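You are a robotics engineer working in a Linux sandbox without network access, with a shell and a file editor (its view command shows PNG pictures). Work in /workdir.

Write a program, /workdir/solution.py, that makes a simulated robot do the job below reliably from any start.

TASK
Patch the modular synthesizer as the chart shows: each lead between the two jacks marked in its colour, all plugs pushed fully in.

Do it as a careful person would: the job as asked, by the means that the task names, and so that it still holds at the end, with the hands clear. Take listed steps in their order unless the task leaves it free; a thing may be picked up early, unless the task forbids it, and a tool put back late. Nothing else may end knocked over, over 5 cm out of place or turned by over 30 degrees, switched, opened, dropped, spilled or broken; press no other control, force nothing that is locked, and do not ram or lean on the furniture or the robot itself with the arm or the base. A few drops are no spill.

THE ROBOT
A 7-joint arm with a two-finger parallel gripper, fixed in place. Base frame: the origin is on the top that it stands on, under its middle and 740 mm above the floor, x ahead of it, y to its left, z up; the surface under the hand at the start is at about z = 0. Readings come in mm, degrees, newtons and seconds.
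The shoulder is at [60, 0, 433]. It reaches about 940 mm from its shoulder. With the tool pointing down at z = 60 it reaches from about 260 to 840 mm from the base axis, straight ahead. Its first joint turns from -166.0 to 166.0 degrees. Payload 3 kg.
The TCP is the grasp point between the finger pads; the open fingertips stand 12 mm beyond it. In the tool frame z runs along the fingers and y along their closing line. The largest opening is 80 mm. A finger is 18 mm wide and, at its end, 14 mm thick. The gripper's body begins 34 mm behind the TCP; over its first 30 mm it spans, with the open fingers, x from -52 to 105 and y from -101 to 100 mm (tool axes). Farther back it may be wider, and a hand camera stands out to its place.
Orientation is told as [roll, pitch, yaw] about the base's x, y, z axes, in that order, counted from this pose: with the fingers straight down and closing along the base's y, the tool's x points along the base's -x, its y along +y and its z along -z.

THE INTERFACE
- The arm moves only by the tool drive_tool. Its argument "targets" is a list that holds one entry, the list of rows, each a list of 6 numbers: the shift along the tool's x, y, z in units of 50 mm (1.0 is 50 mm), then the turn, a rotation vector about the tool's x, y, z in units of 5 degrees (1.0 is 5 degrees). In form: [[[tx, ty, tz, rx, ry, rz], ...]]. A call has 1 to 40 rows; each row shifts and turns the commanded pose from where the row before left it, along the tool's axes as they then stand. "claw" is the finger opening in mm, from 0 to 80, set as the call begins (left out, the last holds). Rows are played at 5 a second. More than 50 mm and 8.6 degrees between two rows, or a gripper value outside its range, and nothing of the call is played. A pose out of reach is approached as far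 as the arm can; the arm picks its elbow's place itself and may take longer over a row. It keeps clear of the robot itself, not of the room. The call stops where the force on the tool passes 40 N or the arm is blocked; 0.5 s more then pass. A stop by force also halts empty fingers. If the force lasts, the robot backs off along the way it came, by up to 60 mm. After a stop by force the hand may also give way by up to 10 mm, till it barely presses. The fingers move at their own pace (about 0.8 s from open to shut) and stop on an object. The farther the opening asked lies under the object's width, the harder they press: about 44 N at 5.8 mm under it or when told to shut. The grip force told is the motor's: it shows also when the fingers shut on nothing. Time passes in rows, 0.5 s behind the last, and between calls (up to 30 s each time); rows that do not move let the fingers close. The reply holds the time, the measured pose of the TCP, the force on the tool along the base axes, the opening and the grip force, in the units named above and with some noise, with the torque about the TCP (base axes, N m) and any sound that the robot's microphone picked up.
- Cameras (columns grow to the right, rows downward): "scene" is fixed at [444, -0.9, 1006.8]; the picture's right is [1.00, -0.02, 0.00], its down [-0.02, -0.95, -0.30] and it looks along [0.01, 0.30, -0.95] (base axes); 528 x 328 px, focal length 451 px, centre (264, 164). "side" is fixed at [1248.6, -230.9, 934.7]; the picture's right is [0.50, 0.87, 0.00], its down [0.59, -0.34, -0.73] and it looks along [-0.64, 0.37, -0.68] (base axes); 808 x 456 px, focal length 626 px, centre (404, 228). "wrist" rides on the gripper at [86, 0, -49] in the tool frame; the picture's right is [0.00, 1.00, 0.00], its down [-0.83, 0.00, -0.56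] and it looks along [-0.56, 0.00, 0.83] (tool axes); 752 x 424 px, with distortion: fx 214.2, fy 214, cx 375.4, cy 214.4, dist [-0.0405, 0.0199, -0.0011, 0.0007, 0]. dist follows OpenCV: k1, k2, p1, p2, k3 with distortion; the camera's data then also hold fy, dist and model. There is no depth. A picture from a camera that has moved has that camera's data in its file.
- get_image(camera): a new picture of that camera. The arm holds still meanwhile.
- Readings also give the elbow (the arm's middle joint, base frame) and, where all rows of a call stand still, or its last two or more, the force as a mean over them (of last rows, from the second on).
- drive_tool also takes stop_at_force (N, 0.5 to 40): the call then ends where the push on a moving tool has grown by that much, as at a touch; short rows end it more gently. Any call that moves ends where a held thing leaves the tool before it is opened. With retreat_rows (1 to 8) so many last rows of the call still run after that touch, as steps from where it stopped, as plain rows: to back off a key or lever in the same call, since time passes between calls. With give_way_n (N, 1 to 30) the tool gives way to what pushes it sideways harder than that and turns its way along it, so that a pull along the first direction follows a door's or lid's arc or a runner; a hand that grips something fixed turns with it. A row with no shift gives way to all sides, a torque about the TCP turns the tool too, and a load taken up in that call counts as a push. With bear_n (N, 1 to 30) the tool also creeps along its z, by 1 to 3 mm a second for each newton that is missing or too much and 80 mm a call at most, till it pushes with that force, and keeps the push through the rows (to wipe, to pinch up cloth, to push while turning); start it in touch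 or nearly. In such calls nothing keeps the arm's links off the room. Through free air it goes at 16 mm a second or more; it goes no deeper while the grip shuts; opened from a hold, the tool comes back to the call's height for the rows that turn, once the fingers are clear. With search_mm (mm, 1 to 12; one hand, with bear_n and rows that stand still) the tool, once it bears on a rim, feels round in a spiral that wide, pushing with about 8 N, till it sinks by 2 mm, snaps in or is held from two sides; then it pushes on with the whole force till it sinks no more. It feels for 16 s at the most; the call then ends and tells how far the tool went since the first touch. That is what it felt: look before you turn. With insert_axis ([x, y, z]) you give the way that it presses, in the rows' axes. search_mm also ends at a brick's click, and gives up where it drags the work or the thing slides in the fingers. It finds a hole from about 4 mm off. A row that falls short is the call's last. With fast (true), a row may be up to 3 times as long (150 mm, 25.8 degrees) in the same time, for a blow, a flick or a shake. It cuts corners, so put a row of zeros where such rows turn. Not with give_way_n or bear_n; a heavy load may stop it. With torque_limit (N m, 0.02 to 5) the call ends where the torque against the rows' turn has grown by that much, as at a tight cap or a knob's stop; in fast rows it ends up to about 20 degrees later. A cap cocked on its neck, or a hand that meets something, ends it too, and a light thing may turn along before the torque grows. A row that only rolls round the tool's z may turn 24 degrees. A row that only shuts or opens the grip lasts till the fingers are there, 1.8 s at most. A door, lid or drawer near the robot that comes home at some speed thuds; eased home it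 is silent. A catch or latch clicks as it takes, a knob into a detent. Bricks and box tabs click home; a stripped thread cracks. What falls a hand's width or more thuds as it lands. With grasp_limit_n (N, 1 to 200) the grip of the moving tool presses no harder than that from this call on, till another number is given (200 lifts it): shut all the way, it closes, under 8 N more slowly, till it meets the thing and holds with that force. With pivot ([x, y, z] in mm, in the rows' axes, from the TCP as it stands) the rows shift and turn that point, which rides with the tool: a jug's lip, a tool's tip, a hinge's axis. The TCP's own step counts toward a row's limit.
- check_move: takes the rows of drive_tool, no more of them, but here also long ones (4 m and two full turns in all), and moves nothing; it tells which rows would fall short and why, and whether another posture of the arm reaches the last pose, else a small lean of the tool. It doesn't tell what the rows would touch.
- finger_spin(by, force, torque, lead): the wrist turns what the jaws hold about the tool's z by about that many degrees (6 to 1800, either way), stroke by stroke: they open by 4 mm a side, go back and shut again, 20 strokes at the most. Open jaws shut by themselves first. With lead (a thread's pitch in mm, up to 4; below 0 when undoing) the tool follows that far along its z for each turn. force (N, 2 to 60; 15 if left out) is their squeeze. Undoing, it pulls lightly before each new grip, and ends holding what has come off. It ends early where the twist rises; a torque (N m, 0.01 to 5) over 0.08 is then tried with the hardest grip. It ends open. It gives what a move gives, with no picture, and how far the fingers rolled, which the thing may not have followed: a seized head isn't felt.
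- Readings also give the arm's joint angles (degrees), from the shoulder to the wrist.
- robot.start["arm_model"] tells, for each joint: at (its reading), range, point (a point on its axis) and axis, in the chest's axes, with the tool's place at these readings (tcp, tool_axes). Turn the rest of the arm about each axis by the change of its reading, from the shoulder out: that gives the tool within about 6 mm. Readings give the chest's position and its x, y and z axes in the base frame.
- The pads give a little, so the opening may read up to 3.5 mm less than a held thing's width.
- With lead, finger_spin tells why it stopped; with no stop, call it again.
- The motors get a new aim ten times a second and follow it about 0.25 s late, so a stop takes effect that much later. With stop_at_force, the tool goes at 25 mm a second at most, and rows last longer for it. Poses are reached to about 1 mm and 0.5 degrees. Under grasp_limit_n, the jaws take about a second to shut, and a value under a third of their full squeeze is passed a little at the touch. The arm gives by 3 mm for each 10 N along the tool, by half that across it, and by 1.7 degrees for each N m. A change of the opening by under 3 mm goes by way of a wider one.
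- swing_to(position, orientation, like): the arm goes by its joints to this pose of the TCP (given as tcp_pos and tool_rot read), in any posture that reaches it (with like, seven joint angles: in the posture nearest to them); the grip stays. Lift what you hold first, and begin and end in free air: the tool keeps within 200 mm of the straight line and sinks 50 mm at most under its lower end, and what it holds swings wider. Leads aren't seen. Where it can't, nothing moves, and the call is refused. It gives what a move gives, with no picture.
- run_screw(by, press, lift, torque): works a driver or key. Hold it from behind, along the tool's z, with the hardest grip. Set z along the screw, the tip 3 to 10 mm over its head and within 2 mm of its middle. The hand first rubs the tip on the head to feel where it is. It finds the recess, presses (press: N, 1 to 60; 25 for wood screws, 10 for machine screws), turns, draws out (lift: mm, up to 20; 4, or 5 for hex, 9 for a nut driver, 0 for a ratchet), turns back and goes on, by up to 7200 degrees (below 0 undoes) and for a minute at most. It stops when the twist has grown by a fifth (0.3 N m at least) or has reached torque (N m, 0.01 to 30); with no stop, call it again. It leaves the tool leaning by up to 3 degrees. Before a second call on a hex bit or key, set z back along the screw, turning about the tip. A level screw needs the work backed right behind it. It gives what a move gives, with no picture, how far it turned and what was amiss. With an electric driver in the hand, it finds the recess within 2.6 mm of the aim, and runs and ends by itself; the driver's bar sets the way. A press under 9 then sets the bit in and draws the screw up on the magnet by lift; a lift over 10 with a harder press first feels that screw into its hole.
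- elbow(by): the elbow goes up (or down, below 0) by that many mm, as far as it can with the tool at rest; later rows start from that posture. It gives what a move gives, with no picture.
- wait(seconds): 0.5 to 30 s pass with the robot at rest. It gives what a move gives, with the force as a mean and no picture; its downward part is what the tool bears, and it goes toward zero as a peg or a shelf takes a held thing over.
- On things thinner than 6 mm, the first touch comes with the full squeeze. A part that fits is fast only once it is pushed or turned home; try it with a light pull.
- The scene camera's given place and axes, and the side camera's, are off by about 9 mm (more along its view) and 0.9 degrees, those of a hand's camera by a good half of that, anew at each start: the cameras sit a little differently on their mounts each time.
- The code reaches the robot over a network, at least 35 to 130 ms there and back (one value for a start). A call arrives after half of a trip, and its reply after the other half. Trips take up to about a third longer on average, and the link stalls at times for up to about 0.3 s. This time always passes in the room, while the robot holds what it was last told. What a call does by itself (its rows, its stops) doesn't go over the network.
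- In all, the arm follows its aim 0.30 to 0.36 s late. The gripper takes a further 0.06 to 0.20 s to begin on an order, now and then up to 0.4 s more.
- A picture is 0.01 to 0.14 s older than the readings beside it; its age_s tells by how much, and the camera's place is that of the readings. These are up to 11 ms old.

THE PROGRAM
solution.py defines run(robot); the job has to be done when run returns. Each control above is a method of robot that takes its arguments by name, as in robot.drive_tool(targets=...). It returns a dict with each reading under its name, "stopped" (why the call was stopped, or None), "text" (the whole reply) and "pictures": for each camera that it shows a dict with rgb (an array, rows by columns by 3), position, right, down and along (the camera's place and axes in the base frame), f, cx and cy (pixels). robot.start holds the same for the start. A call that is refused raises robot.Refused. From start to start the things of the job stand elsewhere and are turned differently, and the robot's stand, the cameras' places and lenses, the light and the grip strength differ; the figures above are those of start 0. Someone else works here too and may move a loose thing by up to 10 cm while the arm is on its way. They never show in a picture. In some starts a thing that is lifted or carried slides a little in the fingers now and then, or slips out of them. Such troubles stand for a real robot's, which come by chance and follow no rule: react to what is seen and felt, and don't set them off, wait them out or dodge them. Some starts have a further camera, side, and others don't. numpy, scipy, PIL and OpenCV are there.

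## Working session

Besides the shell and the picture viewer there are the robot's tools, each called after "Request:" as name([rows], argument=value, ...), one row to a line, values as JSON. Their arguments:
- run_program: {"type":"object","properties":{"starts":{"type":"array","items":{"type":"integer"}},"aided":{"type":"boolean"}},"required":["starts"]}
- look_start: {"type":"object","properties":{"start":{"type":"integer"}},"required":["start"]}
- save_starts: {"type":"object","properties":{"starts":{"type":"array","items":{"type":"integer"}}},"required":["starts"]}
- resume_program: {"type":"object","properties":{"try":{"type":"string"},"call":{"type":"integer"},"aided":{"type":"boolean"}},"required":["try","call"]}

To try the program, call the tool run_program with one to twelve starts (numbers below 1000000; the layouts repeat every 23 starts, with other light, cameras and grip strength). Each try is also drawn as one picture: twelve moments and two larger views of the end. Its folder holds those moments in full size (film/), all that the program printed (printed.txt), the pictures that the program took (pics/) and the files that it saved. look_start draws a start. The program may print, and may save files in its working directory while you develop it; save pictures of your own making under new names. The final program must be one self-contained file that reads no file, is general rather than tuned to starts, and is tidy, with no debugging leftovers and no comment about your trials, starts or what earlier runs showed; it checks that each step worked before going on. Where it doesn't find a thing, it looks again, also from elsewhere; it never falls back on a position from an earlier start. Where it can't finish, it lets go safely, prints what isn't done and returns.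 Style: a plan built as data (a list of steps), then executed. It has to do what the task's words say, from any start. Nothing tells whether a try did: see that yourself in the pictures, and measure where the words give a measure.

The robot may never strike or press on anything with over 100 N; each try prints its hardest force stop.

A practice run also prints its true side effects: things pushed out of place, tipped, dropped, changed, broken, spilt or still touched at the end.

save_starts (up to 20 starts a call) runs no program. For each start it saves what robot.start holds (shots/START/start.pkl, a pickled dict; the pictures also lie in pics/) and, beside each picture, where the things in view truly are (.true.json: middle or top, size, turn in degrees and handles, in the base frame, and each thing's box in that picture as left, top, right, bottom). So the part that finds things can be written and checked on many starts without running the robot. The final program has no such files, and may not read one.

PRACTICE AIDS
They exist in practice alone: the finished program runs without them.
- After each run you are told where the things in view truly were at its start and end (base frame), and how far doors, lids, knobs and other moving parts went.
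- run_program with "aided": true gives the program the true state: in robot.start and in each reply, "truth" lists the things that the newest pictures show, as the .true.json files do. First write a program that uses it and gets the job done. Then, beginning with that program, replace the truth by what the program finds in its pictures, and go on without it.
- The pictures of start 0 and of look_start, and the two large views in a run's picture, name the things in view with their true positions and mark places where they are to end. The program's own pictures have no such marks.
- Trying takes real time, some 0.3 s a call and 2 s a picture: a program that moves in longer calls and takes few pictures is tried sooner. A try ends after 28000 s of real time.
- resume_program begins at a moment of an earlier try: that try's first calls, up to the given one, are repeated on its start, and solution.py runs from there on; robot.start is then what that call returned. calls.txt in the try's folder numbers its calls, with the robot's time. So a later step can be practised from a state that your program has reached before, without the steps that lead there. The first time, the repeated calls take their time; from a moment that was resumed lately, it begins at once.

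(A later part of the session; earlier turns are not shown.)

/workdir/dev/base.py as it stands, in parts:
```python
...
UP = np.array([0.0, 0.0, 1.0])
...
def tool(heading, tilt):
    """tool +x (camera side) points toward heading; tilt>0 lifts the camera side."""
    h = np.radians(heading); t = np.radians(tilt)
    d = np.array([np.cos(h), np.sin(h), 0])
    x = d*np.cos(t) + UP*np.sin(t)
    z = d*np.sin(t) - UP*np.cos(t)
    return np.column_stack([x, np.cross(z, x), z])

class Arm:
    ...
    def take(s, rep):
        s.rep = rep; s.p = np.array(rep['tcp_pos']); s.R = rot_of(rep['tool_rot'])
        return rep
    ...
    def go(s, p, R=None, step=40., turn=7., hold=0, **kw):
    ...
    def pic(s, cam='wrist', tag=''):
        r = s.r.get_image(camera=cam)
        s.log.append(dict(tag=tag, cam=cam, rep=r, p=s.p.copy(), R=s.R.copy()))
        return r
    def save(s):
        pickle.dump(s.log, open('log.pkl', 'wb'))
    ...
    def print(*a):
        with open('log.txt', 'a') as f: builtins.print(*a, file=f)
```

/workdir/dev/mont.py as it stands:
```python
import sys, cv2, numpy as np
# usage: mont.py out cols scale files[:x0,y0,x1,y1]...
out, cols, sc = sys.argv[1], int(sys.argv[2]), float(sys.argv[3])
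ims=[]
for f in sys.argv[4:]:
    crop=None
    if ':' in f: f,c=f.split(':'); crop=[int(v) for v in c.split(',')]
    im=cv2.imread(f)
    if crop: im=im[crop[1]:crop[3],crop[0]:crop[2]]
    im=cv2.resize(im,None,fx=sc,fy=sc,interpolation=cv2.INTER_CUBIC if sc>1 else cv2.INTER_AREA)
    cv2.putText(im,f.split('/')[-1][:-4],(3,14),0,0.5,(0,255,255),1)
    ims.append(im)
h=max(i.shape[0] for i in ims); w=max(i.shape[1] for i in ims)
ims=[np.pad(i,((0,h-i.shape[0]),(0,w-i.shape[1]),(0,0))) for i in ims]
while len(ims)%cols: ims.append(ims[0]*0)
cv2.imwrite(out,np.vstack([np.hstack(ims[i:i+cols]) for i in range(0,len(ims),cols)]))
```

```bash
cd /workdir; for R in $(ls -d runs/* | tail -2); do echo $R; cat $R/log.txt | tail -n +7 | sed 's/q \[[^]]*\]//; s/err \[[^]]*\] \[[^]]*\]//; s/\.0,/,/g; s/\.0]/]/g; s/  */ /g; s/[][(),]//g' | paste - - | cut -c1-160; done; R=$(ls -d runs/* | tail -2|head -1);  R2=$(ls -d runs/* | tail -1); python3 dev/mont.py v/a.png 4 1.3 $(ls $R/pics/*side.png | tail -4 | sed 's/$/:250,60,560,380/') $(ls $R2/pics/*scene.png | tail -4| sed 's/$/:100,0,410,320/')
```

```text
runs/010_start1
t 12.7 go 429.1 136.5 59.6 F -0.1 -0.1 0 w 8.4 21.8 	 429 130 53 -175 100 471 112 5 -176 90 360 302 34 6 0 0 68 
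t 15.1 go 426.5 174. 97.9 F 0.6 0.6 -0.2 w 8.4 21.0 	 426 167 94 -175 110 471 112 5 -176 90 360 302 34 6 0 0 68 
t 17.4 go 422.9 224.8 113.4 F 0 0.1 -0.6 w 8.4 21.4 	 424 216 109 -175 120 471 112 5 -176 90 360 302 34 6 0 0 68 
t 19.2 go 422.9 224.5 118.4 F 0 0 -2.2 w 8.4 21.2 	 425 216 113 -175 120 471 112 5 -176 90 360 302 34 6 0 0 68 
t 20.9 go 422.9 224.5 123.4 F -0.7 -0.7 -2.7 w 8.4 21.0 	 423 217 119 -174 124 471 112 5 -176 90 360 302 34 6 0 0 68 
t 22.7 go 422.9 224.5 128.4 F 0 -0.1 -5.5 w 8.4 21.0 	 424 215 124 -174 132 471 112 5 -176 90 360 302 34 6 0 0 68 
t 24.4 go 422.9 224.5 133.4 F 0 -0.2 -5.2 w 8.4 21.1 	 423 216 128 -173 141 471 112 5 -176 90 360 302 34 6 1 0 68 
t 26.2 go 422.9 224.5 138.4 F 0 1.9 -6.3 w 8.3 20.8 	 423 214 131 -173 164 471 112 5 -175 90 360 302 34 6 1 0 68 
t 28.0 go 422.9 224.5 143.4 F -0.5 1.1 -5.8 w 8.3 21.4 	 424 214 136 -173 166 470 112 5 -175 90 360 302 34 6 0 0 68 
t 29.9 go 422.9 224.5 153.4 F -1.1 1.2 -6.1 w 8.3 20.9 	 425 214 146 -172 166 470 112 5 -176 90 360 302 34 6 0 0 68 
t 32.0 go 422.9 224.5 163.4 F 1.5 1.2 -5.6 w 8.3 21.3 	 423 214 155 -173 166 470 114 5 -179 90 360 302 34 6 0 0 68 
t 34.6 go 422.9 224.5 183.4 F 0.8 -0.4 -7 w 8.3 20.6 	 423 215 178 -173 166 470 115 5 -179 90 360 302 34 6 0 0 68 
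t 37.0 go 422.9 224.5 203.4 F 0 0.9 -6 w 8.0 20.9 	 424 215 196 -173 166 471 114 5 177 90 360 302 34 6 0 0 68 
t 39.9 go 422.9 224.5 233.4 F 0 0.3 -5.8 w 8.5 20.3 	 424 214 225 -172 167 476 105 5 167 90 360 302 34 6 0 0 68 
t 43.0 go 422.9 224.5 263.4 F 0.1 -0.4 -3.9 w 8.5 21.6 	 423 214 256 -172 167 482 104 5 169 90 360 302 34 6 0 0 67 
t 45.9 go 422.9 224.5 293.4 F -0.2 0.2 -0.5 w 8.5 20.7 	 424 214 284 -172 167 517 105 5 -143 90 360 302 34 6 0 0 67 
t 48.9 go 422.9 224.5 323.4 F 1.3 0.4 -0.2 w 8.5 20.8 	 423 214 316 -172 167 518 104 7 -135 76 360 302 34 6 0 0 67 
t 52.1 go 422.9 224.5 353.4 F 0 0.2 -0.2 w 8.5 20.9 	 424 214 346 -172 167 505 120 13 -126 62 360 302 34 6 0 0 67 
t 55.0 go 422.9 224.5 383.4 F -0.4 -0.5 0.2 w 8.5 21.2 	 424 214 376 -172 167 502 122 19 -118 44 360 302 34 6 0 0 67 
runs/010_start8
t 13.7 go 326.4 124.3 48.2 F 0.4 -0.5 0.1 w 8.3 32.7 	 284 105 5 172 90 326 118 42 172 100 449 259 34 -9 0 0 68 
t 15.8 go 330.5 153.3 78.2 F -0.2 0.1 0.1 w 8.3 33.3 	 284 105 5 172 90 329 146 73 172 110 449 259 34 -9 0 0 68 
t 17.9 go 336. 192.5 90.7 F -0.9 -1.8 -0.8 w 8.3 32.6 	 284 105 5 172 90 336 186 87 172 120 449 259 34 -9 0 0 68 
t 19.6 go 336.6 193.5 96.2 F 0 -0.9 -2.3 w 8.3 33.4 	 284 105 5 172 90 335 185 91 172 120 449 259 34 -9 0 0 68 
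t 21.3 go 336.6 193.5 101.2 F 0 -1.8 -5.1 w 8.3 32.6 	 284 105 5 172 90 336 185 97 172 120 449 259 34 -9 1 0 69 
t 23.0 go 336.6 193.5 106.2 F -0.4 -1.4 -6.6 w 8.3 32.1 	 284 105 5 172 90 336 185 102 172 122 449 260 34 -9 1 0 69 
t 24.7 go 336.6 193.5 111.2 F 0 -1.6 -5.9 w 8.2 32.6 	 284 105 5 172 90 335 185 106 172 123 449 260 34 -9 1 0 69 
t 26.4 go 336.6 193.5 116.2 F 0.6 0.8 -5.8 w 8.2 33.3 	 284 105 5 172 90 335 185 111 172 125 449 260 34 -9 1 0 69 
t 28.1 go 336.6 193.5 121.2 F 0.5 -0.3 -6.8 w 8.3 32.9 	 284 105 5 172 90 336 185 117 173 128 449 260 34 -9 1 0 69 
t 30.0 go 336.6 193.5 131.2 F 0.5 -0.4 -5.8 w 8.3 32.9 	 284 109 5 177 90 335 185 126 172 130 449 260 34 -9 1 0 69 
t 32.1 go 336.6 193.5 141.2 F -0.1 -0.9 -5.7 w 8.3 32.9 	 283 114 5 -177 90 335 186 137 173 130 449 260 34 -9 1 0 69 
t 34.4 go 336.6 193.5 161.2 F -0.2 1 -3.2 w 8.3 33.2 	 276 98 5 -170 90 336 185 157 173 130 449 259 34 -9 1 0 68 
t 36.7 go 336.6 193.5 181.2 F -0.6 0.7 -3.1 w 8.3 33.0 	 270 83 5 -174 90 336 186 177 172 130 449 259 34 -9 0 0 68 
t 39.6 go 336.6 193.5 211.2 F -0.2 0.1 -7.4 w 8.3 32.7 	 264 91 5 178 90 334 185 205 173 131 449 259 34 -9 1 0 69 
t 42.7 go 336.6 193.5 241.2 F -0.1 0.4 -7.6 w 8.3 33.5 	 191 203 5 119 90 336 184 237 173 132 449 259 34 -9 1 0 69 
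t 45.6 go 336.6 193.5 271.2 F 0.1 -0.6 -6.3 w 8.3 32.8 	 217 234 5 109 90 336 186 267 172 132 449 259 34 -9 1 0 68 
t 48.5 go 336.6 193.5 301.2 F -0.2 0.2 -3.5 w 8.3 33.1 	 248 268 6 -108 94 335 185 296 173 132 449 259 34 -9 1 0 68 
t 51.6 go 336.6 193.5 331.2 F 0.4 0.3 -11.3 w 8.3 33.1 	 269 263 5 -109 93 336 185 324 173 133 449 260 34 -9 1 0 69 
t 54.7 go 336.6 193.5 361.2 F -0.6 -0.1 -0.5 w 8.3 32.7 	 343 141 14 58 57 334 186 359 173 133 450 260 34 -9 0 0 68 
```

View /workdir/v/a.png

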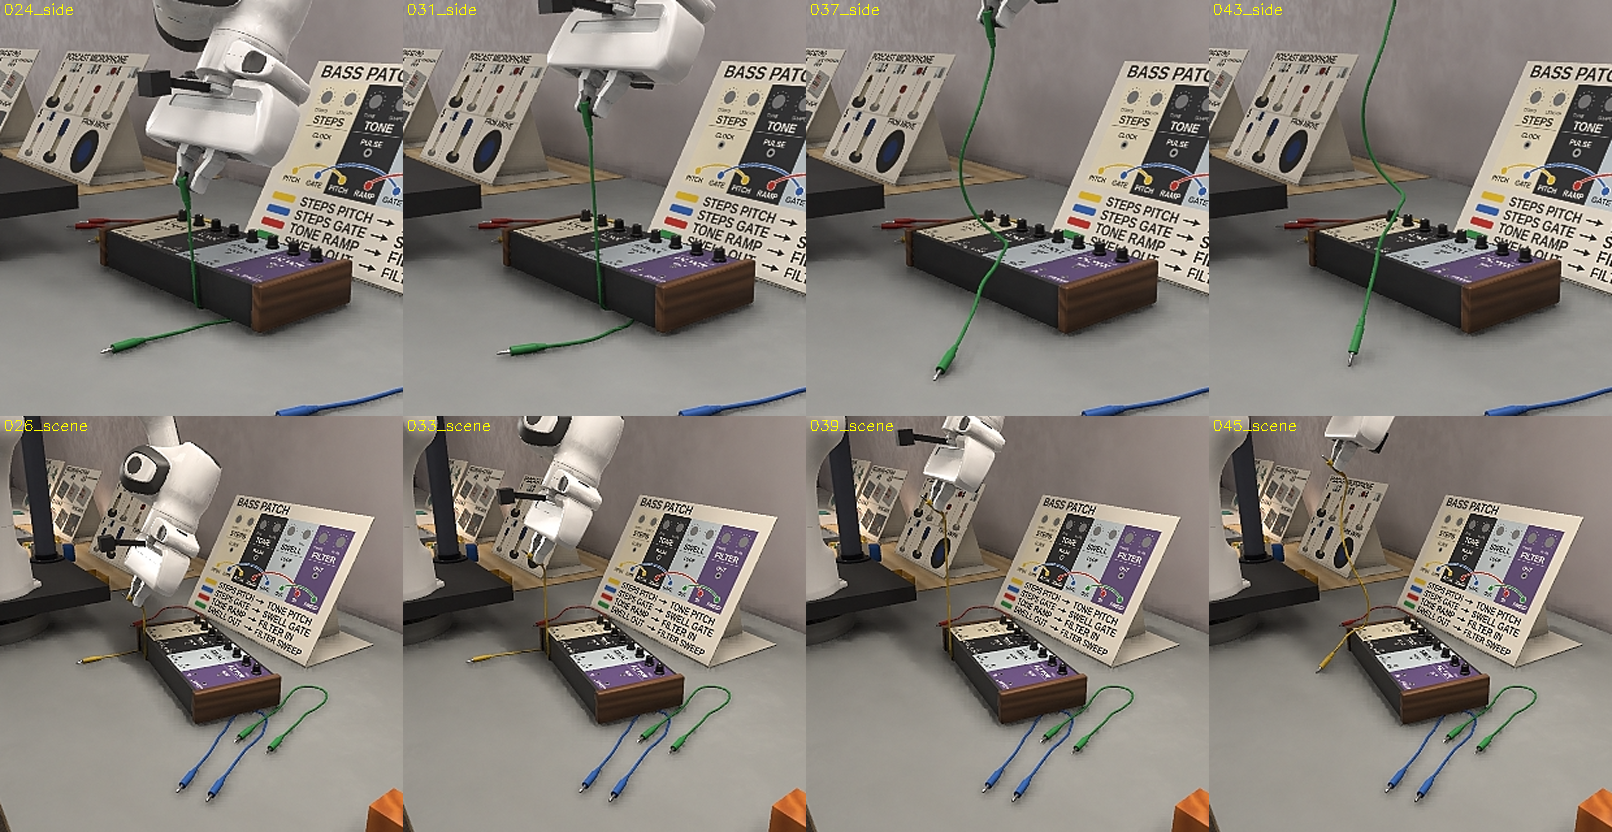

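```bash
cd /workdir; cat > dev/e8.py <<'EOF'
def held(a, tag, col='green'):
    rep = a.rep
    T = [t for t in rep.get('truth', []) if t['name'] == col+' plug']
    t = min(T, key=lambda t: np.linalg.norm(t['centre']-a.p))
    print('#', tag, 'plug', t['centre'], 'tilt', t['tilt'], 'tcp', a.p, 'F', rep['wrist_force'], rep['grip_width'], rep.get('heard', ''), 'STOP' if rep['stopped'] else '')
def run(robot):
    a = Arm(robot)
    c = np.array([635., 112, 5]); h = -72.; d = np.array([np.cos(np.radians(h)), np.sin(np.radians(h)), 0])
    R = tool(h, 42)
    g = c - 11*d; g[2] = 15.5
    a.go([500, 200, 250], tool(h, 20), claw=26)
    a.go(g + 50*UP + 30*R[:,1], R, hold=2); a.pic(tag='above')
    a.go(g + 50*UP - 30*R[:,1], R, hold=2); a.pic(tag='above')
    a.go(g + 8*UP, R, hold=2); a.pic(tag='above')
    a.go(g - 4*UP, R, step=1.5, stop_at_force=2.5)
    a.go(a.p, R, hold=5, claw=0); a.pic(tag='held'); a.pic('side'); held(a, 'grasp')
    off = a.R.T @ (c + 25*d - a.p); off[1] = 0
    a.go(g + 110*UP, R, step=15)
    an = np.radians(11); u = np.array([np.cos(an), np.sin(an), 0]); v = np.array([np.sin(an), -np.cos(an), 0])
    J = np.array([444., 323, 53]) + (5-3.5)*35*u + 46*v + [.4,.3,0]
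    R2 = tool(-79, -48)
    a.go(J + 40*UP - R2@off, R2, step=15, turn=5)
    for dv, tl in [(0,0),(1,0),(2,0),(3,0),(-1,0),(-2,0),(-3,0),(0,6),(0,-6),(0,12)]:
        R2 = tool(-79, -48+tl); P = J + dv*v - R2@off
        a.go(P + 4*UP, R2, step=5, hold=1); a.go(P + 3*UP, R2, hold=1); e = a.p + a.R@off - J
        a.go(P - 7*UP, R2, step=1, stop_at_force=5); held(a, 'dv %.1f du %.1f tl %d depth %.1f' % (e@v, e@u, tl, 53-(a.p+a.R@off)[2]))
        if dv == 0:
            a.go(P - 22*UP, R2, step=1, stop_at_force=18); held(a, '   push depth %.1f' % (53-(a.p+a.R@off)[2])); a.pic(tag='in')
            for k in range(2): a.go(a.p + 1.5*UP, R2, step=1, hold=3); held(a, '   pull depth %.1f' % (53-(a.p+a.R@off)[2]))
        a.go(P + 4*UP, R2, step=3)
    R2 = tool(-79, -48); P = J + 3.5*v - R2@off
    a.go(P + 2*UP, R2, hold=1)
    r = a.take(robot.drive_tool(targets=[[[0]*6]*5], bear_n=14, search_mm=6, insert_axis=[float(x) for x in a.R.T@-UP])); held(a, 'search'); print(r['text'])
    a.save()
EOF
cat dev/base.py dev/e8.py > solution.py
```

```text
(no output)
```

Request:
run_program(starts=[5], aided=true)

```text
start 5: the program ran to its end; ended at 120 s after 71 calls; force stops 0; side effects: patch green b is still touched; picture: runs/011_start5/film.png
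truly, at the start (base frame, mm): yellow patch lead middle [331.0, 238.0, 2.0]; yellow plug middle [261.0, 144.0, 5.0], turned 153.0 degrees; yellow plug middle [297.0, 126.0, 5.0], turned 153.0 degrees; blue patch lead middle [741.0, 242.0, 2.0]; blue plug middle [753.0, 125.0, 5.0], turned -165.0 degrees; blue plug middle [791.0, 135.0, 5.0], turned -165.0 degrees; red patch lead middle [165.0, 340.0, 2.0]; red plug middle [122.0, 231.0, 5.0], turned 168.0 degrees; red plug middle [161.0, 222.0, 5.0], turned 168.0 degrees; green patch lead middle [619.0, 217.0, 2.0]; green plug middle [597.0, 100.0, 5.0], turned -162.0 degrees; green plug middle [635.0, 112.0, 5.0], turned -162.0 degrees; modular synthesizer middle [444.0, 323.0, 34.0], turned 11.0 degrees; patch chart middle [483.0, 564.0, 133.0], turned -3.0 degrees
truly, at the end (base frame, mm): yellow patch lead middle [331.0, 238.0, 2.0]; yellow plug middle [261.0, 144.0, 5.0], turned 153.0 degrees; yellow plug middle [297.0, 126.0, 5.0], turned 153.0 degrees; blue patch lead middle [741.0, 242.0, 2.0]; blue plug middle [753.0, 125.0, 5.0], turned -165.0 degrees; blue plug middle [791.0, 135.0, 5.0], turned -165.0 degrees; red patch lead middle [165.0, 340.0, 2.0]; red plug middle [122.0, 231.0, 5.0], turned 168.0 degrees; red plug middle [161.0, 222.0, 5.0], turned 168.0 degrees; green patch lead middle [585.0, 257.0, 54.0]; green plug middle [585.0, 115.0, 5.0], turned -172.0 degrees; green plug middle [505.0, 288.0, 63.0], turned -178.0 degrees; modular synthesizer middle [444.0, 323.0, 34.0], turned 11.0 degrees; patch chart middle [483.0, 564.0, 133.0], turned -3.0 degrees; teal block middle [910.0, 302.0, 45.0], turned -1.0 degrees; orange block middle [910.0, 212.0, 30.0], turned 5.0 degrees
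```

```bash
cd /workdir; R=$(ls -d runs/* | tail -1); grep '^#' $R/log.txt | sed 's/\.0,/,/g; s/  */ /g; s/[][(),]//g'; tail -4 $R/log.txt
```

```text
# grasp plug 636 112 5.0 tilt 90 tcp 632.1 123.1 15.2 F -1.3 0 0.5 8.3 
# dv 0.5 du -0.6 tl 0 depth 6.9 plug 505 288 71.0 tilt 1 tcp 506.5 278.3 82.6 F 1.1 0.2 1.6 8.2 
# push depth 14.7 plug 505 288 63.0 tilt 1 tcp 506.5 277.9 74.7 F 0 0.4 0.5 8.2 snap STOP
# pull depth 14.6 plug 504 288 63.0 tilt 1 tcp 506.3 278.3 74.9 F 2.4 1.1 -2.9 8.2 
# pull depth 14.4 plug 505 288 64.0 tilt 1 tcp 506.4 278.3 75.1 F 4 1.3 -6.6 8.2 
# dv 0.5 du -0.4 tl 0 depth 4.3 plug 505 287 73.0 tilt 1 tcp 506.8 277. 85.1 F 1 3 2.1 8.1 
# dv 2.5 du 0.3 tl 0 depth 6.4 plug 505 287 72.0 tilt 1 tcp 507.2 277. 83.  F -3.6 -0.3 3.0 8.2 
# dv 3.5 du -0.6 tl 0 depth 2.1 plug 505 287 76.0 tilt 1 tcp 506.7 276.1 87.4 F 0 1.8 2.6 8.2 STOP
# dv -0.3 du -0.2 tl 0 depth 1.0 plug 504 290 77.0 tilt 1 tcp 506.1 279.3 88.5 F -0.2 -0.4 1.3 8.2 STOP
# dv -2.4 du 0.7 tl 0 depth 0.8 plug 504 290 77.0 tilt 2 tcp 506.2 280. 88.6 F 0.2 0.7 0.9 8.2 STOP
# dv -3.6 du -0.3 tl 0 depth 1.0 plug 504 291 77.0 tilt 1 tcp 506. 280.2 88.5 F 0.7 -0.9 1.2 8.2 STOP
# dv -0.2 du 0.5 tl 6 depth 2.2 plug 504 291 76.0 tilt 5 tcp 506.1 281.8 88.1 F -0.4 -1.1 1.0 8.2 STOP
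# push depth 10.2 plug 504 290 68.0 tilt 6 tcp 506.4 281.4 80.1 F -0.7 -0.9 0.0 8.2 STOP
# pull depth 9.9 plug 504 290 68.0 tilt 6 tcp 506.3 281.5 80.5 F -0.5 -0.8 -2.6 8.2 
# pull depth 9.2 plug 504 290 69.0 tilt 5 tcp 506.1 281.5 81.1 F 0.4 -1.7 -5.9 8.2 
# dv -0.4 du 0.1 tl -6 depth 5.4 plug 505 285 72.0 tilt 6 tcp 507.5 274.1 82.8 F -0.2 1.1 -0.1 8.2 STOP
# push depth 10.8 plug 505 286 67.0 tilt 6 tcp 507.7 274.5 77.4 F 0.2 0.7 2.0 8.1 STOP
# pull depth 10.9 plug 505 286 67.0 tilt 6 tcp 507.6 274.4 77.3 F -0.1 1.8 -2.7 8.1 
# pull depth 10.6 plug 505 286 67.0 tilt 6 tcp 507.5 274.6 77.6 F 0.6 3.7 -7.6 8.1 
# dv 0.1 du 0.6 tl 12 depth 4.8 plug 504 293 73.0 tilt 13 tcp 505.3 285.6 86.  F 1 0.6 -0.6 8.1 STOP
# push depth 8.6 plug 504 293 70.0 tilt 14 tcp 505.6 285.7 82.2 F -0.8 -1.5 1.2 8.6 STOP
# pull depth 8.3 plug 504 293 70.0 tilt 14 tcp 505.3 286. 82.5 F -0.8 -0.5 -2.9 8.6 
# pull depth 7.7 plug 504 293 70.0 tilt 14 tcp 505.1 285.9 83.1 F 0.4 -1.3 -5.5 8.6 
# search plug 505 288 63.0 tilt 1 tcp 506.6 277.2 73.7 F 0.5 0.7 1.8 8.6 snap STOP
chest position: [0.0, -0.1, 432.9]
chest axes: [[1.0, 0.0, 0.0], [0.0, 1.0, 0.0], [0.0, 0.0, 1.0]]
heard: snap
stopped in row 5: it sank and bears again, or is held from two sides; the commanded pose is now the measured one
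```

```bash
cd /workdir; ls; ls dev runs; cat dev/base.py; cat dev/vis0.py; cat dev/cal0.py; cat dev/col0.py; cat dev/mont.py
```

```text
dev
pics
runs
shots
solution.py
start0
v
dev:
base.py
cal0.py
col0.py
e1.py
e2.py
e3.py
e4.py
e5.py
e6.py
e7.py
e8.py
mont.py
vis0.py

runs:
003_start2
004_start2
005_start5
006_start5
007_start5
008_start1
008_start19
008_start4
008_start8
009_start1
009_start8
010_start1
010_start8
011_start5
import pickle, time
import numpy as np
import cv2
from scipy.spatial.transform import Rotation as Rot

R0 = np.diag([-1.0, 1.0, -1.0])
UP = np.array([0.0, 0.0, 1.0])

def rot_of(rpy):
    return Rot.from_euler('xyz', rpy, degrees=True).as_matrix() @ R0

def rpy_of(R):
    return Rot.from_matrix(R @ R0).as_euler('xyz', degrees=True)

def tool(heading, tilt):
    """tool +x (camera side) points toward heading; tilt>0 lifts the camera side."""
    h = np.radians(heading); t = np.radians(tilt)
    d = np.array([np.cos(h), np.sin(h), 0])
    x = d*np.cos(t) + UP*np.sin(t)
    z = d*np.sin(t) - UP*np.cos(t)
    return np.column_stack([x, np.cross(z, x), z])

class Arm:
    def __init__(s, robot):
        s.r = robot; s.log = []; s.take(robot.start)
    def take(s, rep):
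        s.rep = rep; s.p = np.array(rep['tcp_pos']); s.R = rot_of(rep['tool_rot'])
        return rep
    def rows(s, p, R, step=40., turn=7., p0=None, Ra=None):
        p0 = s.p if p0 is None else p0; Ra = s.R if Ra is None else Ra
        rv = Rot.from_matrix(Ra.T @ R).as_rotvec(degrees=True)
        n = int(max(1, np.ceil(np.linalg.norm(p-p0)/step), np.ceil(np.linalg.norm(rv)/turn)))
        out = []
        for i in range(n):
            Ri = Ra @ Rot.from_rotvec(rv*i/n, degrees=True).as_matrix()
            out.append([*(Ri.T @ (p-p0)/n/50), *(rv/n/5)])
        return [[float(v) for v in r] for r in out]
    def go(s, p, R=None, step=40., turn=7., hold=0, **kw):
        p = np.array(p, float); R = s.R if R is None else R
        rows = s.rows(p, R, step, turn) + [[0.]*6]*hold
        for i in range(0, len(rows), 40):
            s.take(s.r.drive_tool(targets=[rows[i:i+40]], **kw))
            if s.rep['stopped']: break
        r = s.rep
        print('t %.1f go'%r['clock'], np.round(p,1), 'err', np.round(s.p-p,1), np.round(Rot.from_matrix(s.R@R.T).as_rotvec(degrees=True),2), 'F', r['wrist_force'], 'w', r['grip_width'], r['finger_force'], 'q', r['joint angles'], r['stopped'] or '')
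        return r
    def pic(s, cam='wrist', tag=''):
        r = s.r.get_image(camera=cam)
        s.log.append(dict(tag=tag, cam=cam, rep=r, p=s.p.copy(), R=s.R.copy()))
        return r
    def save(s):
        pickle.dump(s.log, open('log.pkl', 'wb'))
import builtins
if __name__ != '__main__':
    def print(*a):
        with open('log.txt', 'a') as f: builtins.print(*a, file=f)
import sys; sys.path.insert(0,'/workdir/dev')
from base import *
def project(pic, P):
    d = np.asarray(P,float) - pic['position']
    x = d@pic['right']; y = d@pic['down']; z = d@pic['along']
    x = x/z; y = y/z
    if 'dist' in pic:
        k1,k2,p1,p2,k3 = pic['dist']; r2 = x*x+y*y; g = 1+k1*r2+k2*r2*r2+k3*r2**3
        x, y = x*g+2*p1*x*y+p2*(r2+2*x*x), y*g+p1*(r2+2*y*y)+2*p2*x*y
    return np.stack([pic['cx']+pic['f']*x, pic['cy']+pic.get('fy',pic['f'])*y], -1)
def rect(pic, o, u, v, ur, vr, res):
    U,V = np.meshgrid(np.arange(ur[0],ur[1],res), np.arange(vr[0],vr[1],res))
    P = o + U[...,None]*u + V[...,None]*v
    m = project(pic,P).astype(np.float32)
    return cv2.remap(pic['rgb'], m[...,0], m[...,1], cv2.INTER_CUBIC)
def grid(im, ur, vr, res, step=10):
    im=im.copy()
    for a in range(int(np.ceil(ur[0]/step))*step, int(ur[1]), step):
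        for b in range(int(np.ceil(vr[0]/step))*step, int(vr[1]), step):
            cv2.circle(im,(int((a-ur[0])/res),int((b-vr[0])/res)),2 if a%50==0 and b%50==0 else 1,(255,0,0) if a%50==0 or b%50==0 else (0,255,0),-1)
    return im
exec(open('/workdir/dev/vis0.py').read())
from scipy.optimize import least_squares
def corrected(pic, m):
    A = np.column_stack([pic['right'],pic['down'],pic['along']])
    U,_,Vt=np.linalg.svd(A); A=U@Vt
    B = A@Rot.from_rotvec(m[3:6],degrees=True).as_matrix()
    q=dict(pic); q.update(position=pic['position']+A@m[:3], right=B[:,0],down=B[:,1],along=B[:,2])
    if len(m)>6: q.update(f=pic['f']*(1+m[6]/100),fy=pic['fy']*(1+m[6]/100),cx=pic['cx']+m[7],cy=pic['cy']+m[8])
    return q
def rays(pic, px):
    K=np.array([[pic['f'],0,pic['cx']],[0,pic.get('fy',pic['f']),pic['cy']],[0,0,1.]])
    n=cv2.undistortPointsIter(np.asarray(px,float).reshape(-1,1,2),K,np.asarray(pic.get('dist',np.zeros(5)),float),None,None,(3,30,1e-8)).reshape(-1,2)
    return n[:,:1]*pic['right']+n[:,1:]*pic['down']+pic['along']
def onplane(pic,px,z):
    d=rays(pic,px); return pic['position']+d*((z-pic['position'][2])/d[:,2:])
def calibrate(S, c, yaw, nm=6):
    a=np.radians(yaw); u=np.array([np.cos(a),np.sin(a),0]); v=np.array([np.sin(a),-np.cos(a),0])
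    m=np.zeros(nm); z=50.; res=.4
    spots=[((i-3.5)*35.56,58) for i in range(8)]+[((i-1.5)*71.12,2) for i in range(4)]+[((i-1.5)*71.12+d,-16) for i in range(4) for d in (-12,12)]
    for it in range(4):
        o=np.array([*c,z]); C=[corrected(p,m) for p in S]; obs=[]
        sr=8 if it==0 else 2
        for k,(x,y) in enumerate(spots):
            ctr=o+x*u+y*v
            g=lambda p,w,h: cv2.cvtColor(rect(p,ctr,u,v,(-w,w+.01),(-h,h+.01),res),cv2.COLOR_RGB2GRAY).astype(np.float32)
            T=g(C[1],12,4.8)
            for i,p in enumerate(C):
                r=cv2.matchTemplate(g(p,12+sr,4.8+sr),T,cv2.TM_CCOEFF_NORMED)
                _,mx,_,(j,l)=cv2.minMaxLoc(r)
                if mx<.75 or min(j,l)==0 or max(j,l)==len(r)-1: continue
                dx=.5*(r[l,j-1]-r[l,j+1])/(r[l,j-1]-2*mx+r[l,j+1]); dy=.5*(r[l-1,j]-r[l+1,j])/(r[l-1,j]-2*mx+r[l+1,j])
                obs.append((k,i,*project(p,ctr+((j+dx)*res-sr)*u+((l+dy)*res-sr)*v)))
        obs=np.array(obs); K=obs[:,0].astype(int); I=obs[:,1].astype(int)
        def f(w):
            P=np.zeros((len(obs),3))
            for i,p in enumerate(S):
                if (I==i).any(): P[I==i]=onplane(corrected(p,w[1:]),obs[I==i,2:],w[0])
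            M=np.array([P[K==k].mean(0) for k in K])
            return np.r_[(P-M)[:,:2].ravel()/.2, w[1:4]/4, w[4:7]/.5, w[7:]/2]
        s=least_squares(f,np.r_[z,m],loss='soft_l1'); z=s.x[0]; m=s.x[1:]
        print(len(obs),np.round(s.x,2),'rms',np.sqrt(np.mean(s.fun[:-nm]**2))*.2, np.round(np.sqrt(np.diag(np.linalg.inv(s.jac.T@s.jac))),2))
    e=s.fun[:-nm].reshape(-1,2)*.2
    for i in range(len(S)): print(i,(I==i).sum(),np.round(e[I==i].mean(0),2),np.round(e[I==i].std(0),2))
    return m,z
if __name__=='__main__':
    L=pickle.load(open('runs/003_start2/log.pkl','rb'))
    S=[l['rep']['pictures']['wrist'] for l in L if l['tag']=='synth']
    calibrate(S,(450,282),-6,9)
    m,z=calibrate(S,(450,282),-6)
    a=np.radians(-6); u=np.array([np.cos(a),np.sin(a),0]); v=np.array([np.sin(a),-np.cos(a),0])
    ims=[rect(corrected(p,m),np.array([450,282,z]),u,v,(-165,165),(-85,85),0.2) for p in S]
    cv2.imwrite('v/a.png',grid(np.median(ims,0).astype(np.uint8),(-165,165),(-85,85),0.2)[:,:,::-1])
exec(open('/workdir/dev/base.py').read())
import json
def hand_boxes(w):
    h=w/2
    return np.array([
     [-9.5,9.5,h,h+14,-10,12],[-9.5,9.5,-h-14,-h,-10,12],[-10.5,10.5,h+5,h+26,-36,-10],[-10.5,10.5,-h-26,-h-5,-36,-10],
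     [-22,22,-101,101,-55,-35],[-30,30,-101,101,-105,-55],[-52,-30,-18,18,-85,-45],[72,111,-16,16,-88,-48],[30,80,-6,6,-105,-70],
     [-45,45,-45,45,-160,-105],[-36,36,-98,-45,-150,-105],[-12,12,45,100,-135,-105],[-48,48,-48,48,-290,-160]],float)
def clearance(P,p,R,w=20):
    Q=(P-p)@R; B=hand_boxes(w)
    Q=Q[(np.abs(Q[:,0])<190)&(np.abs(Q[:,1])<190)&(Q[:,2]<60)&(Q[:,2]>-340)]
    if not len(Q): return 50.
    d=np.maximum(B[:,None,0::2]-Q,Q-B[:,None,1::2])
    s=np.linalg.norm(np.maximum(d,0),axis=2)+np.minimum(d.max(2),0)
    t=(np.array([60,0,433.])-p)@R; t[2]=0; c=88*t/np.linalg.norm(t)+[0,0,-207]
    return min(50.,s.min(),np.linalg.norm(Q-c,axis=1).min()-70)
def boxpts(x0,x1,y0,y1,z0,z1,s=6):
    g=[np.linspace(a,b,int((b-a)/s)+2) for a,b in ((x0,x1),(y0,y1),(z0,z1))]
    P=np.stack(np.meshgrid(*g),-1).reshape(-1,3)
    return P[(P[:,0]==x0)|(P[:,0]==x1)|(P[:,1]==y0)|(P[:,1]==y1)|(P[:,2]==z1)]
def place(P,c,yaw): return P@Rot.from_euler('z',yaw,degrees=True).as_matrix().T+[c[0],c[1],0]
SY=np.vstack([boxpts(-140,140,-69.5,69.5,5,53),boxpts(140,154,-74,74,5,57),boxpts(-154,-140,-74,74,5,57),boxpts(-131,131,37,53,53,68)])
PL=boxpts(-195,145,-120,220,70,100,8)
CH=np.array([[x,-96+t*124,t*265] for x in np.linspace(-210,210,43) for t in np.linspace(0,1,30)])
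def truth(s):
    T={}
    for c in ['scene','side','wrist']:
        for t in json.load(open(f'/workdir/shots/{s}/pics/000_{c}.true.json'))['things']: T[(t['name'],tuple(t['centre']))]=t
    return [T[k] for k in sorted(T)]
def hd(h): return np.array([np.cos(np.radians(h)),np.sin(np.radians(h)),0])
if __name__=='__main__':
    print(clearance(place(SY,(450.2,282),-5.85),np.array([622.1,148.8,40.4]),rot_of([.3,43,52.6])))
    for s in range(23):
        T=truth(s); sy=[t for t in T if 'synth' in t['name']]
        if not sy: sy=[{0:dict(centre=[430,315],yaw=-2),12:dict(centre=[490,330],yaw=10),15:dict(centre=[460,290],yaw=10)}[s]]
        sy=sy[0]; O=[place(SY,sy['centre'],sy['yaw']),PL]+[place(CH,t['centre'],t['yaw']) for t in T if 'chart' in t['name']]
        O=np.vstack(O); out=''
        for t in T:
            if 'plug' not in t['name']: continue
            h=t['yaw']+90; best='--'
            for flip,lean in [(0,l) for l in range(43,-20,-4)]+[(1,l) for l in range(-17,44,4)]:
                R=tool(h+180*flip,lean); p=np.array(t['centre'])-7*hd(h); p[2]=12*np.cos(np.radians(lean))+9*abs(np.sin(np.radians(lean)))+.5
                if clearance(O,p,R)>4: best='AB'[flip]+str(lean); break
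            out+=' %s:%-4s'%(t['name'][0],best)
        out+=' | '
        for j in range(8):
            J=place(np.array([[(j-3.5)*35,-46,53.]]),sy['centre'],sy['yaw'])[0]
            ok=[]
            for psi in range(-90,91,10):
                R=tool(sy['yaw']-90+psi,-47); p=J+19*UP+10.5*hd(sy['yaw']-90+psi)
                if clearance(O,p,R,16)>2.5: ok.append(psi)
            out+='%s '%((min(ok,key=abs)) if ok else 'X')
        print('%2d'%s,out)
import sys, cv2, numpy as np
# usage: mont.py out cols scale files[:x0,y0,x1,y1]...
out, cols, sc = sys.argv[1], int(sys.argv[2]), float(sys.argv[3])
ims=[]
for f in sys.argv[4:]:
    crop=None
    if ':' in f: f,c=f.split(':'); crop=[int(v) for v in c.split(',')]
    im=cv2.imread(f)
    if crop: im=im[crop[1]:crop[3],crop[0]:crop[2]]
    im=cv2.resize(im,None,fx=sc,fy=sc,interpolation=cv2.INTER_CUBIC if sc>1 else cv2.INTER_AREA)
    cv2.putText(im,f.split('/')[-1][:-4],(3,14),0,0.5,(0,255,255),1)
    ims.append(im)
h=max(i.shape[0] for i in ims); w=max(i.shape[1] for i in ims)
ims=[np.pad(i,((0,h-i.shape[0]),(0,w-i.shape[1]),(0,0))) for i in ims]
while len(ims)%cols: ims.append(ims[0]*0)
cv2.imwrite(out,np.vstack([np.hstack(ims[i:i+cols]) for i in range(0,len(ims),cols)]))
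```

```bash
cd /workdir; cat dev/e7.py; cat dev/e8.py; cat shots/5/pics/*wrist.true.json | head -80; nproc; free -g; python3 -c "import cv2,scipy,numpy;print(cv2.__version__,scipy.__version__,numpy.__version__)"
```

```text
def show(a, col):
    T = [(t['centre'], t['yaw'], t['tilt']) + ((t['foot_top_z'],) if 'synth' in t['name'] else ()) for t in a.rep.get('truth', []) if t['name'] == col+' plug' or 'synth' in t['name']]
    print('      ', T, [l for l in a.rep['text'].split('\n')[11:] if 'chest' not in l and 'stop' not in l])
def run(robot):
    a = Arm(robot)
    key = int(robot.start['tcp_pos'][0])
    col, c, h, lean, skew = {485: ('green', (431,109), -86, 0, 0), 231: ('yellow', (323,100), 262, 0, 0), 452: ('green', (392,-221), 232, 0, 0), 492: ('yellow', (291,110), 250, 0, 0), 258: ('green', (422,117), 267, 0, 0)}[key]
    d = np.array([np.cos(np.radians(h)), np.sin(np.radians(h)), 0])
    R = tool(h+skew, lean)
    g = np.array([*c, 0]) - 5*d; g[2] = 13
    a.go([450, 0, 250], tool(200, 0), claw=24)
    a.go(g + 120*UP, R); a.pic(); a.pic('side'); a.pic('scene')
    a.go(g + 6*UP, R, step=20)
    a.go(g - 8*UP, R, step=1.5, stop_at_force=2.5)
    a.go(a.p, R, hold=5, claw=0); a.pic(tag='held')
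    sc, yaw = {485: ((360,302),6), 231: ((449,259),-9), 452: ((461,-47),-46), 492: ((436,260),-3), 258: ((297,299),15)}[key]
    n = np.array([np.sin(np.radians(yaw)), -np.cos(np.radians(yaw)), 0])
    L = ((np.array([*c,0])-[*sc,0])@n - 70)/(d@n)
    E = np.array([*c,0]) - L*d; L -= 25
    print(E, L)
    for an in [30, 60, 90]:
        R = tool(h, an/3)
        a.go(E + (L-8)*(np.cos(np.radians(an))*d + np.sin(np.radians(an))*UP) + R@[20,0,-8], R, step=10, hold=2); show(a, col)
    p = a.p.copy()
    for s in [5,10,15,20,25,30,40,50,70,90,120,150,180,210,240,270]:
        a.go(p+s*UP, R, step=4, hold=3, stop_at_force=25); show(a, col)
        if s in (40, 120, 210): a.pic('side'); a.pic('scene')
        if a.rep['stopped'] or a.rep['grip_width'] < 3: break
    a.pic(tag='up'); a.pic('side'); a.pic('scene')
    a.save()
def held(a, tag, col='green'):
    rep = a.rep
    T = [t for t in rep.get('truth', []) if t['name'] == col+' plug']
    t = min(T, key=lambda t: np.linalg.norm(t['centre']-a.p))
    print('#', tag, 'plug', t['centre'], 'tilt', t['tilt'], 'tcp', a.p, 'F', rep['wrist_force'], rep['grip_width'], rep.get('heard', ''), 'STOP' if rep['stopped'] else '')
def run(robot):
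    a = Arm(robot)
    c = np.array([635., 112, 5]); h = -72.; d = np.array([np.cos(np.radians(h)), np.sin(np.radians(h)), 0])
    R = tool(h, 42)
    g = c - 11*d; g[2] = 15.5
    a.go([500, 200, 250], tool(h, 20), claw=26)
    a.go(g + 50*UP + 30*R[:,1], R, hold=2); a.pic(tag='above')
    a.go(g + 50*UP - 30*R[:,1], R, hold=2); a.pic(tag='above')
    a.go(g + 8*UP, R, hold=2); a.pic(tag='above')
    a.go(g - 4*UP, R, step=1.5, stop_at_force=2.5)
    a.go(a.p, R, hold=5, claw=0); a.pic(tag='held'); a.pic('side'); held(a, 'grasp')
    off = a.R.T @ (c + 25*d - a.p); off[1] = 0
    a.go(g + 110*UP, R, step=15)
    an = np.radians(11); u = np.array([np.cos(an), np.sin(an), 0]); v = np.array([np.sin(an), -np.cos(an), 0])
    J = np.array([444., 323, 53]) + (5-3.5)*35*u + 46*v + [.4,.3,0]
    R2 = tool(-79, -48)
    a.go(J + 40*UP - R2@off, R2, step=15, turn=5)
    for dv, tl in [(0,0),(1,0),(2,0),(3,0),(-1,0),(-2,0),(-3,0),(0,6),(0,-6),(0,12)]:
        R2 = tool(-79, -48+tl); P = J + dv*v - R2@off
        a.go(P + 4*UP, R2, step=5, hold=1); a.go(P + 3*UP, R2, hold=1); e = a.p + a.R@off - J
        a.go(P - 7*UP, R2, step=1, stop_at_force=5); held(a, 'dv %.1f du %.1f tl %d depth %.1f' % (e@v, e@u, tl, 53-(a.p+a.R@off)[2]))
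        if dv == 0:
            a.go(P - 22*UP, R2, step=1, stop_at_force=18); held(a, '   push depth %.1f' % (53-(a.p+a.R@off)[2])); a.pic(tag='in')
            for k in range(2): a.go(a.p + 1.5*UP, R2, step=1, hold=3); held(a, '   pull depth %.1f' % (53-(a.p+a.R@off)[2]))
        a.go(P + 4*UP, R2, step=3)
    R2 = tool(-79, -48); P = J + 3.5*v - R2@off
    a.go(P + 2*UP, R2, hold=1)
    r = a.take(robot.drive_tool(targets=[[[0]*6]*5], bear_n=14, search_mm=6, insert_axis=[float(x) for x in a.R.T@-UP])); held(a, 'search'); print(r['text'])
    a.save()
{"time_s": 0.0, "things": [{"name": "yellow patch lead", "centre": [331.0, 238.0, 2.0], "corners": [[307.0, 146.0, 5.0], [381.0, 295.0, 2.0], [341.0, 308.0, 2.0], [272.0, 164.0, 5.0]], "top_z": 5.0, "box": [221, 70, 281, 123]}, {"name": "yellow plug", "centre": [261.0, 144.0, 5.0], "size": [10.0, 10.0, 50.0], "yaw": 153.0, "tilt": 90, "foot_top_z": [0.0, 10.0], "box": [183, 49, 224, 74]}, {"name": "yellow plug", "centre": [297.0, 126.0, 5.0], "size": [10.0, 10.0, 50.0], "yaw": 153.0, "tilt": 90, "foot_top_z": [0.0, 10.0], "box": [183, 82, 222, 103]}, {"name": "blue patch lead", "centre": [741.0, 242.0, 2.0], "corners": [[747.0, 147.0, 5.0], [785.0, 158.0, 5.0], [735.0, 319.0, 2.0], [701.0, 309.0, 2.0]], "top_z": 5.0, "box": [289, 275, 356, 298]}, {"name": "blue plug", "centre": [753.0, 125.0, 5.0], "size": [10.0, 10.0, 50.0], "yaw": -165.0, "tilt": 90, "foot_top_z": [0.0, 10.0]}, {"name": "blue plug", "centre": [791.0, 135.0, 5.0], "size": [10.0, 10.0, 50.0], "yaw": -165.0, "tilt": 90, "foot_top_z": [0.0, 10.0]}, {"name": "red patch lead", "centre": [165.0, 340.0, 2.0], "corners": [[166.0, 245.0, 5.0], [200.0, 410.0, 2.0], [166.0, 417.0, 2.0], [127.0, 253.0, 5.0]], "top_z": 5.0, "box": [254, -77, 418, 4]}, {"name": "red plug",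 "centre": [122.0, 231.0, 5.0], "size": [10.0, 10.0, 50.0], "yaw": 168.0, "tilt": 90, "foot_top_z": [0.0, 10.0]}, {"name": "red plug", "centre": [161.0, 222.0, 5.0], "size": [10.0, 10.0, 50.0], "yaw": 168.0, "tilt": 90, "foot_top_z": [0.0, 10.0], "box": [203, -74, 257, -45]}, {"name": "green patch lead", "centre": [619.0, 217.0, 2.0], "corners": [[628.0, 134.0, 5.0], [658.0, 284.0, 2.0], [623.0, 291.0, 2.0], [590.0, 122.0, 5.0]], "top_z": 5.0, "box": [261, 241, 328, 267]}, {"name": "green plug", "centre": [597.0, 100.0, 5.0], "size": [10.0, 10.0, 50.0], "yaw": -162.0, "tilt": 90, "foot_top_z": [0.0, 10.0], "box": [243, 242, 262, 250]}, {"name": "green plug", "centre": [635.0, 112.0, 5.0], "size": [10.0, 10.0, 50.0], "yaw": -162.0, "tilt": 90, "foot_top_z": [0.0, 10.0], "box": [253, 255, 271, 262]}, {"name": "modular synthesizer", "centre": [444.0, 323.0, 34.0], "size": [308.0, 148.0, 67.0], "yaw": 11.0, "tilt": 0, "foot_top_z": [0.0, 68.0], "box": [254, 77, 401, 268]}, {"name": "patch chart", "centre": [483.0, 564.0, 133.0], "size": [420.0, 193.0, 265.0], "yaw": -3.0, "tilt": 0, "foot_top_z": [0.0, 265.0], "box": [408, -19, 1226, 553]}]}2
               total        used        free      shared  buff/cache   available
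Mem:               3           0           3           0           0           3
Swap:              0           0           0
4.12.0 1.16.1 2.3.5
```

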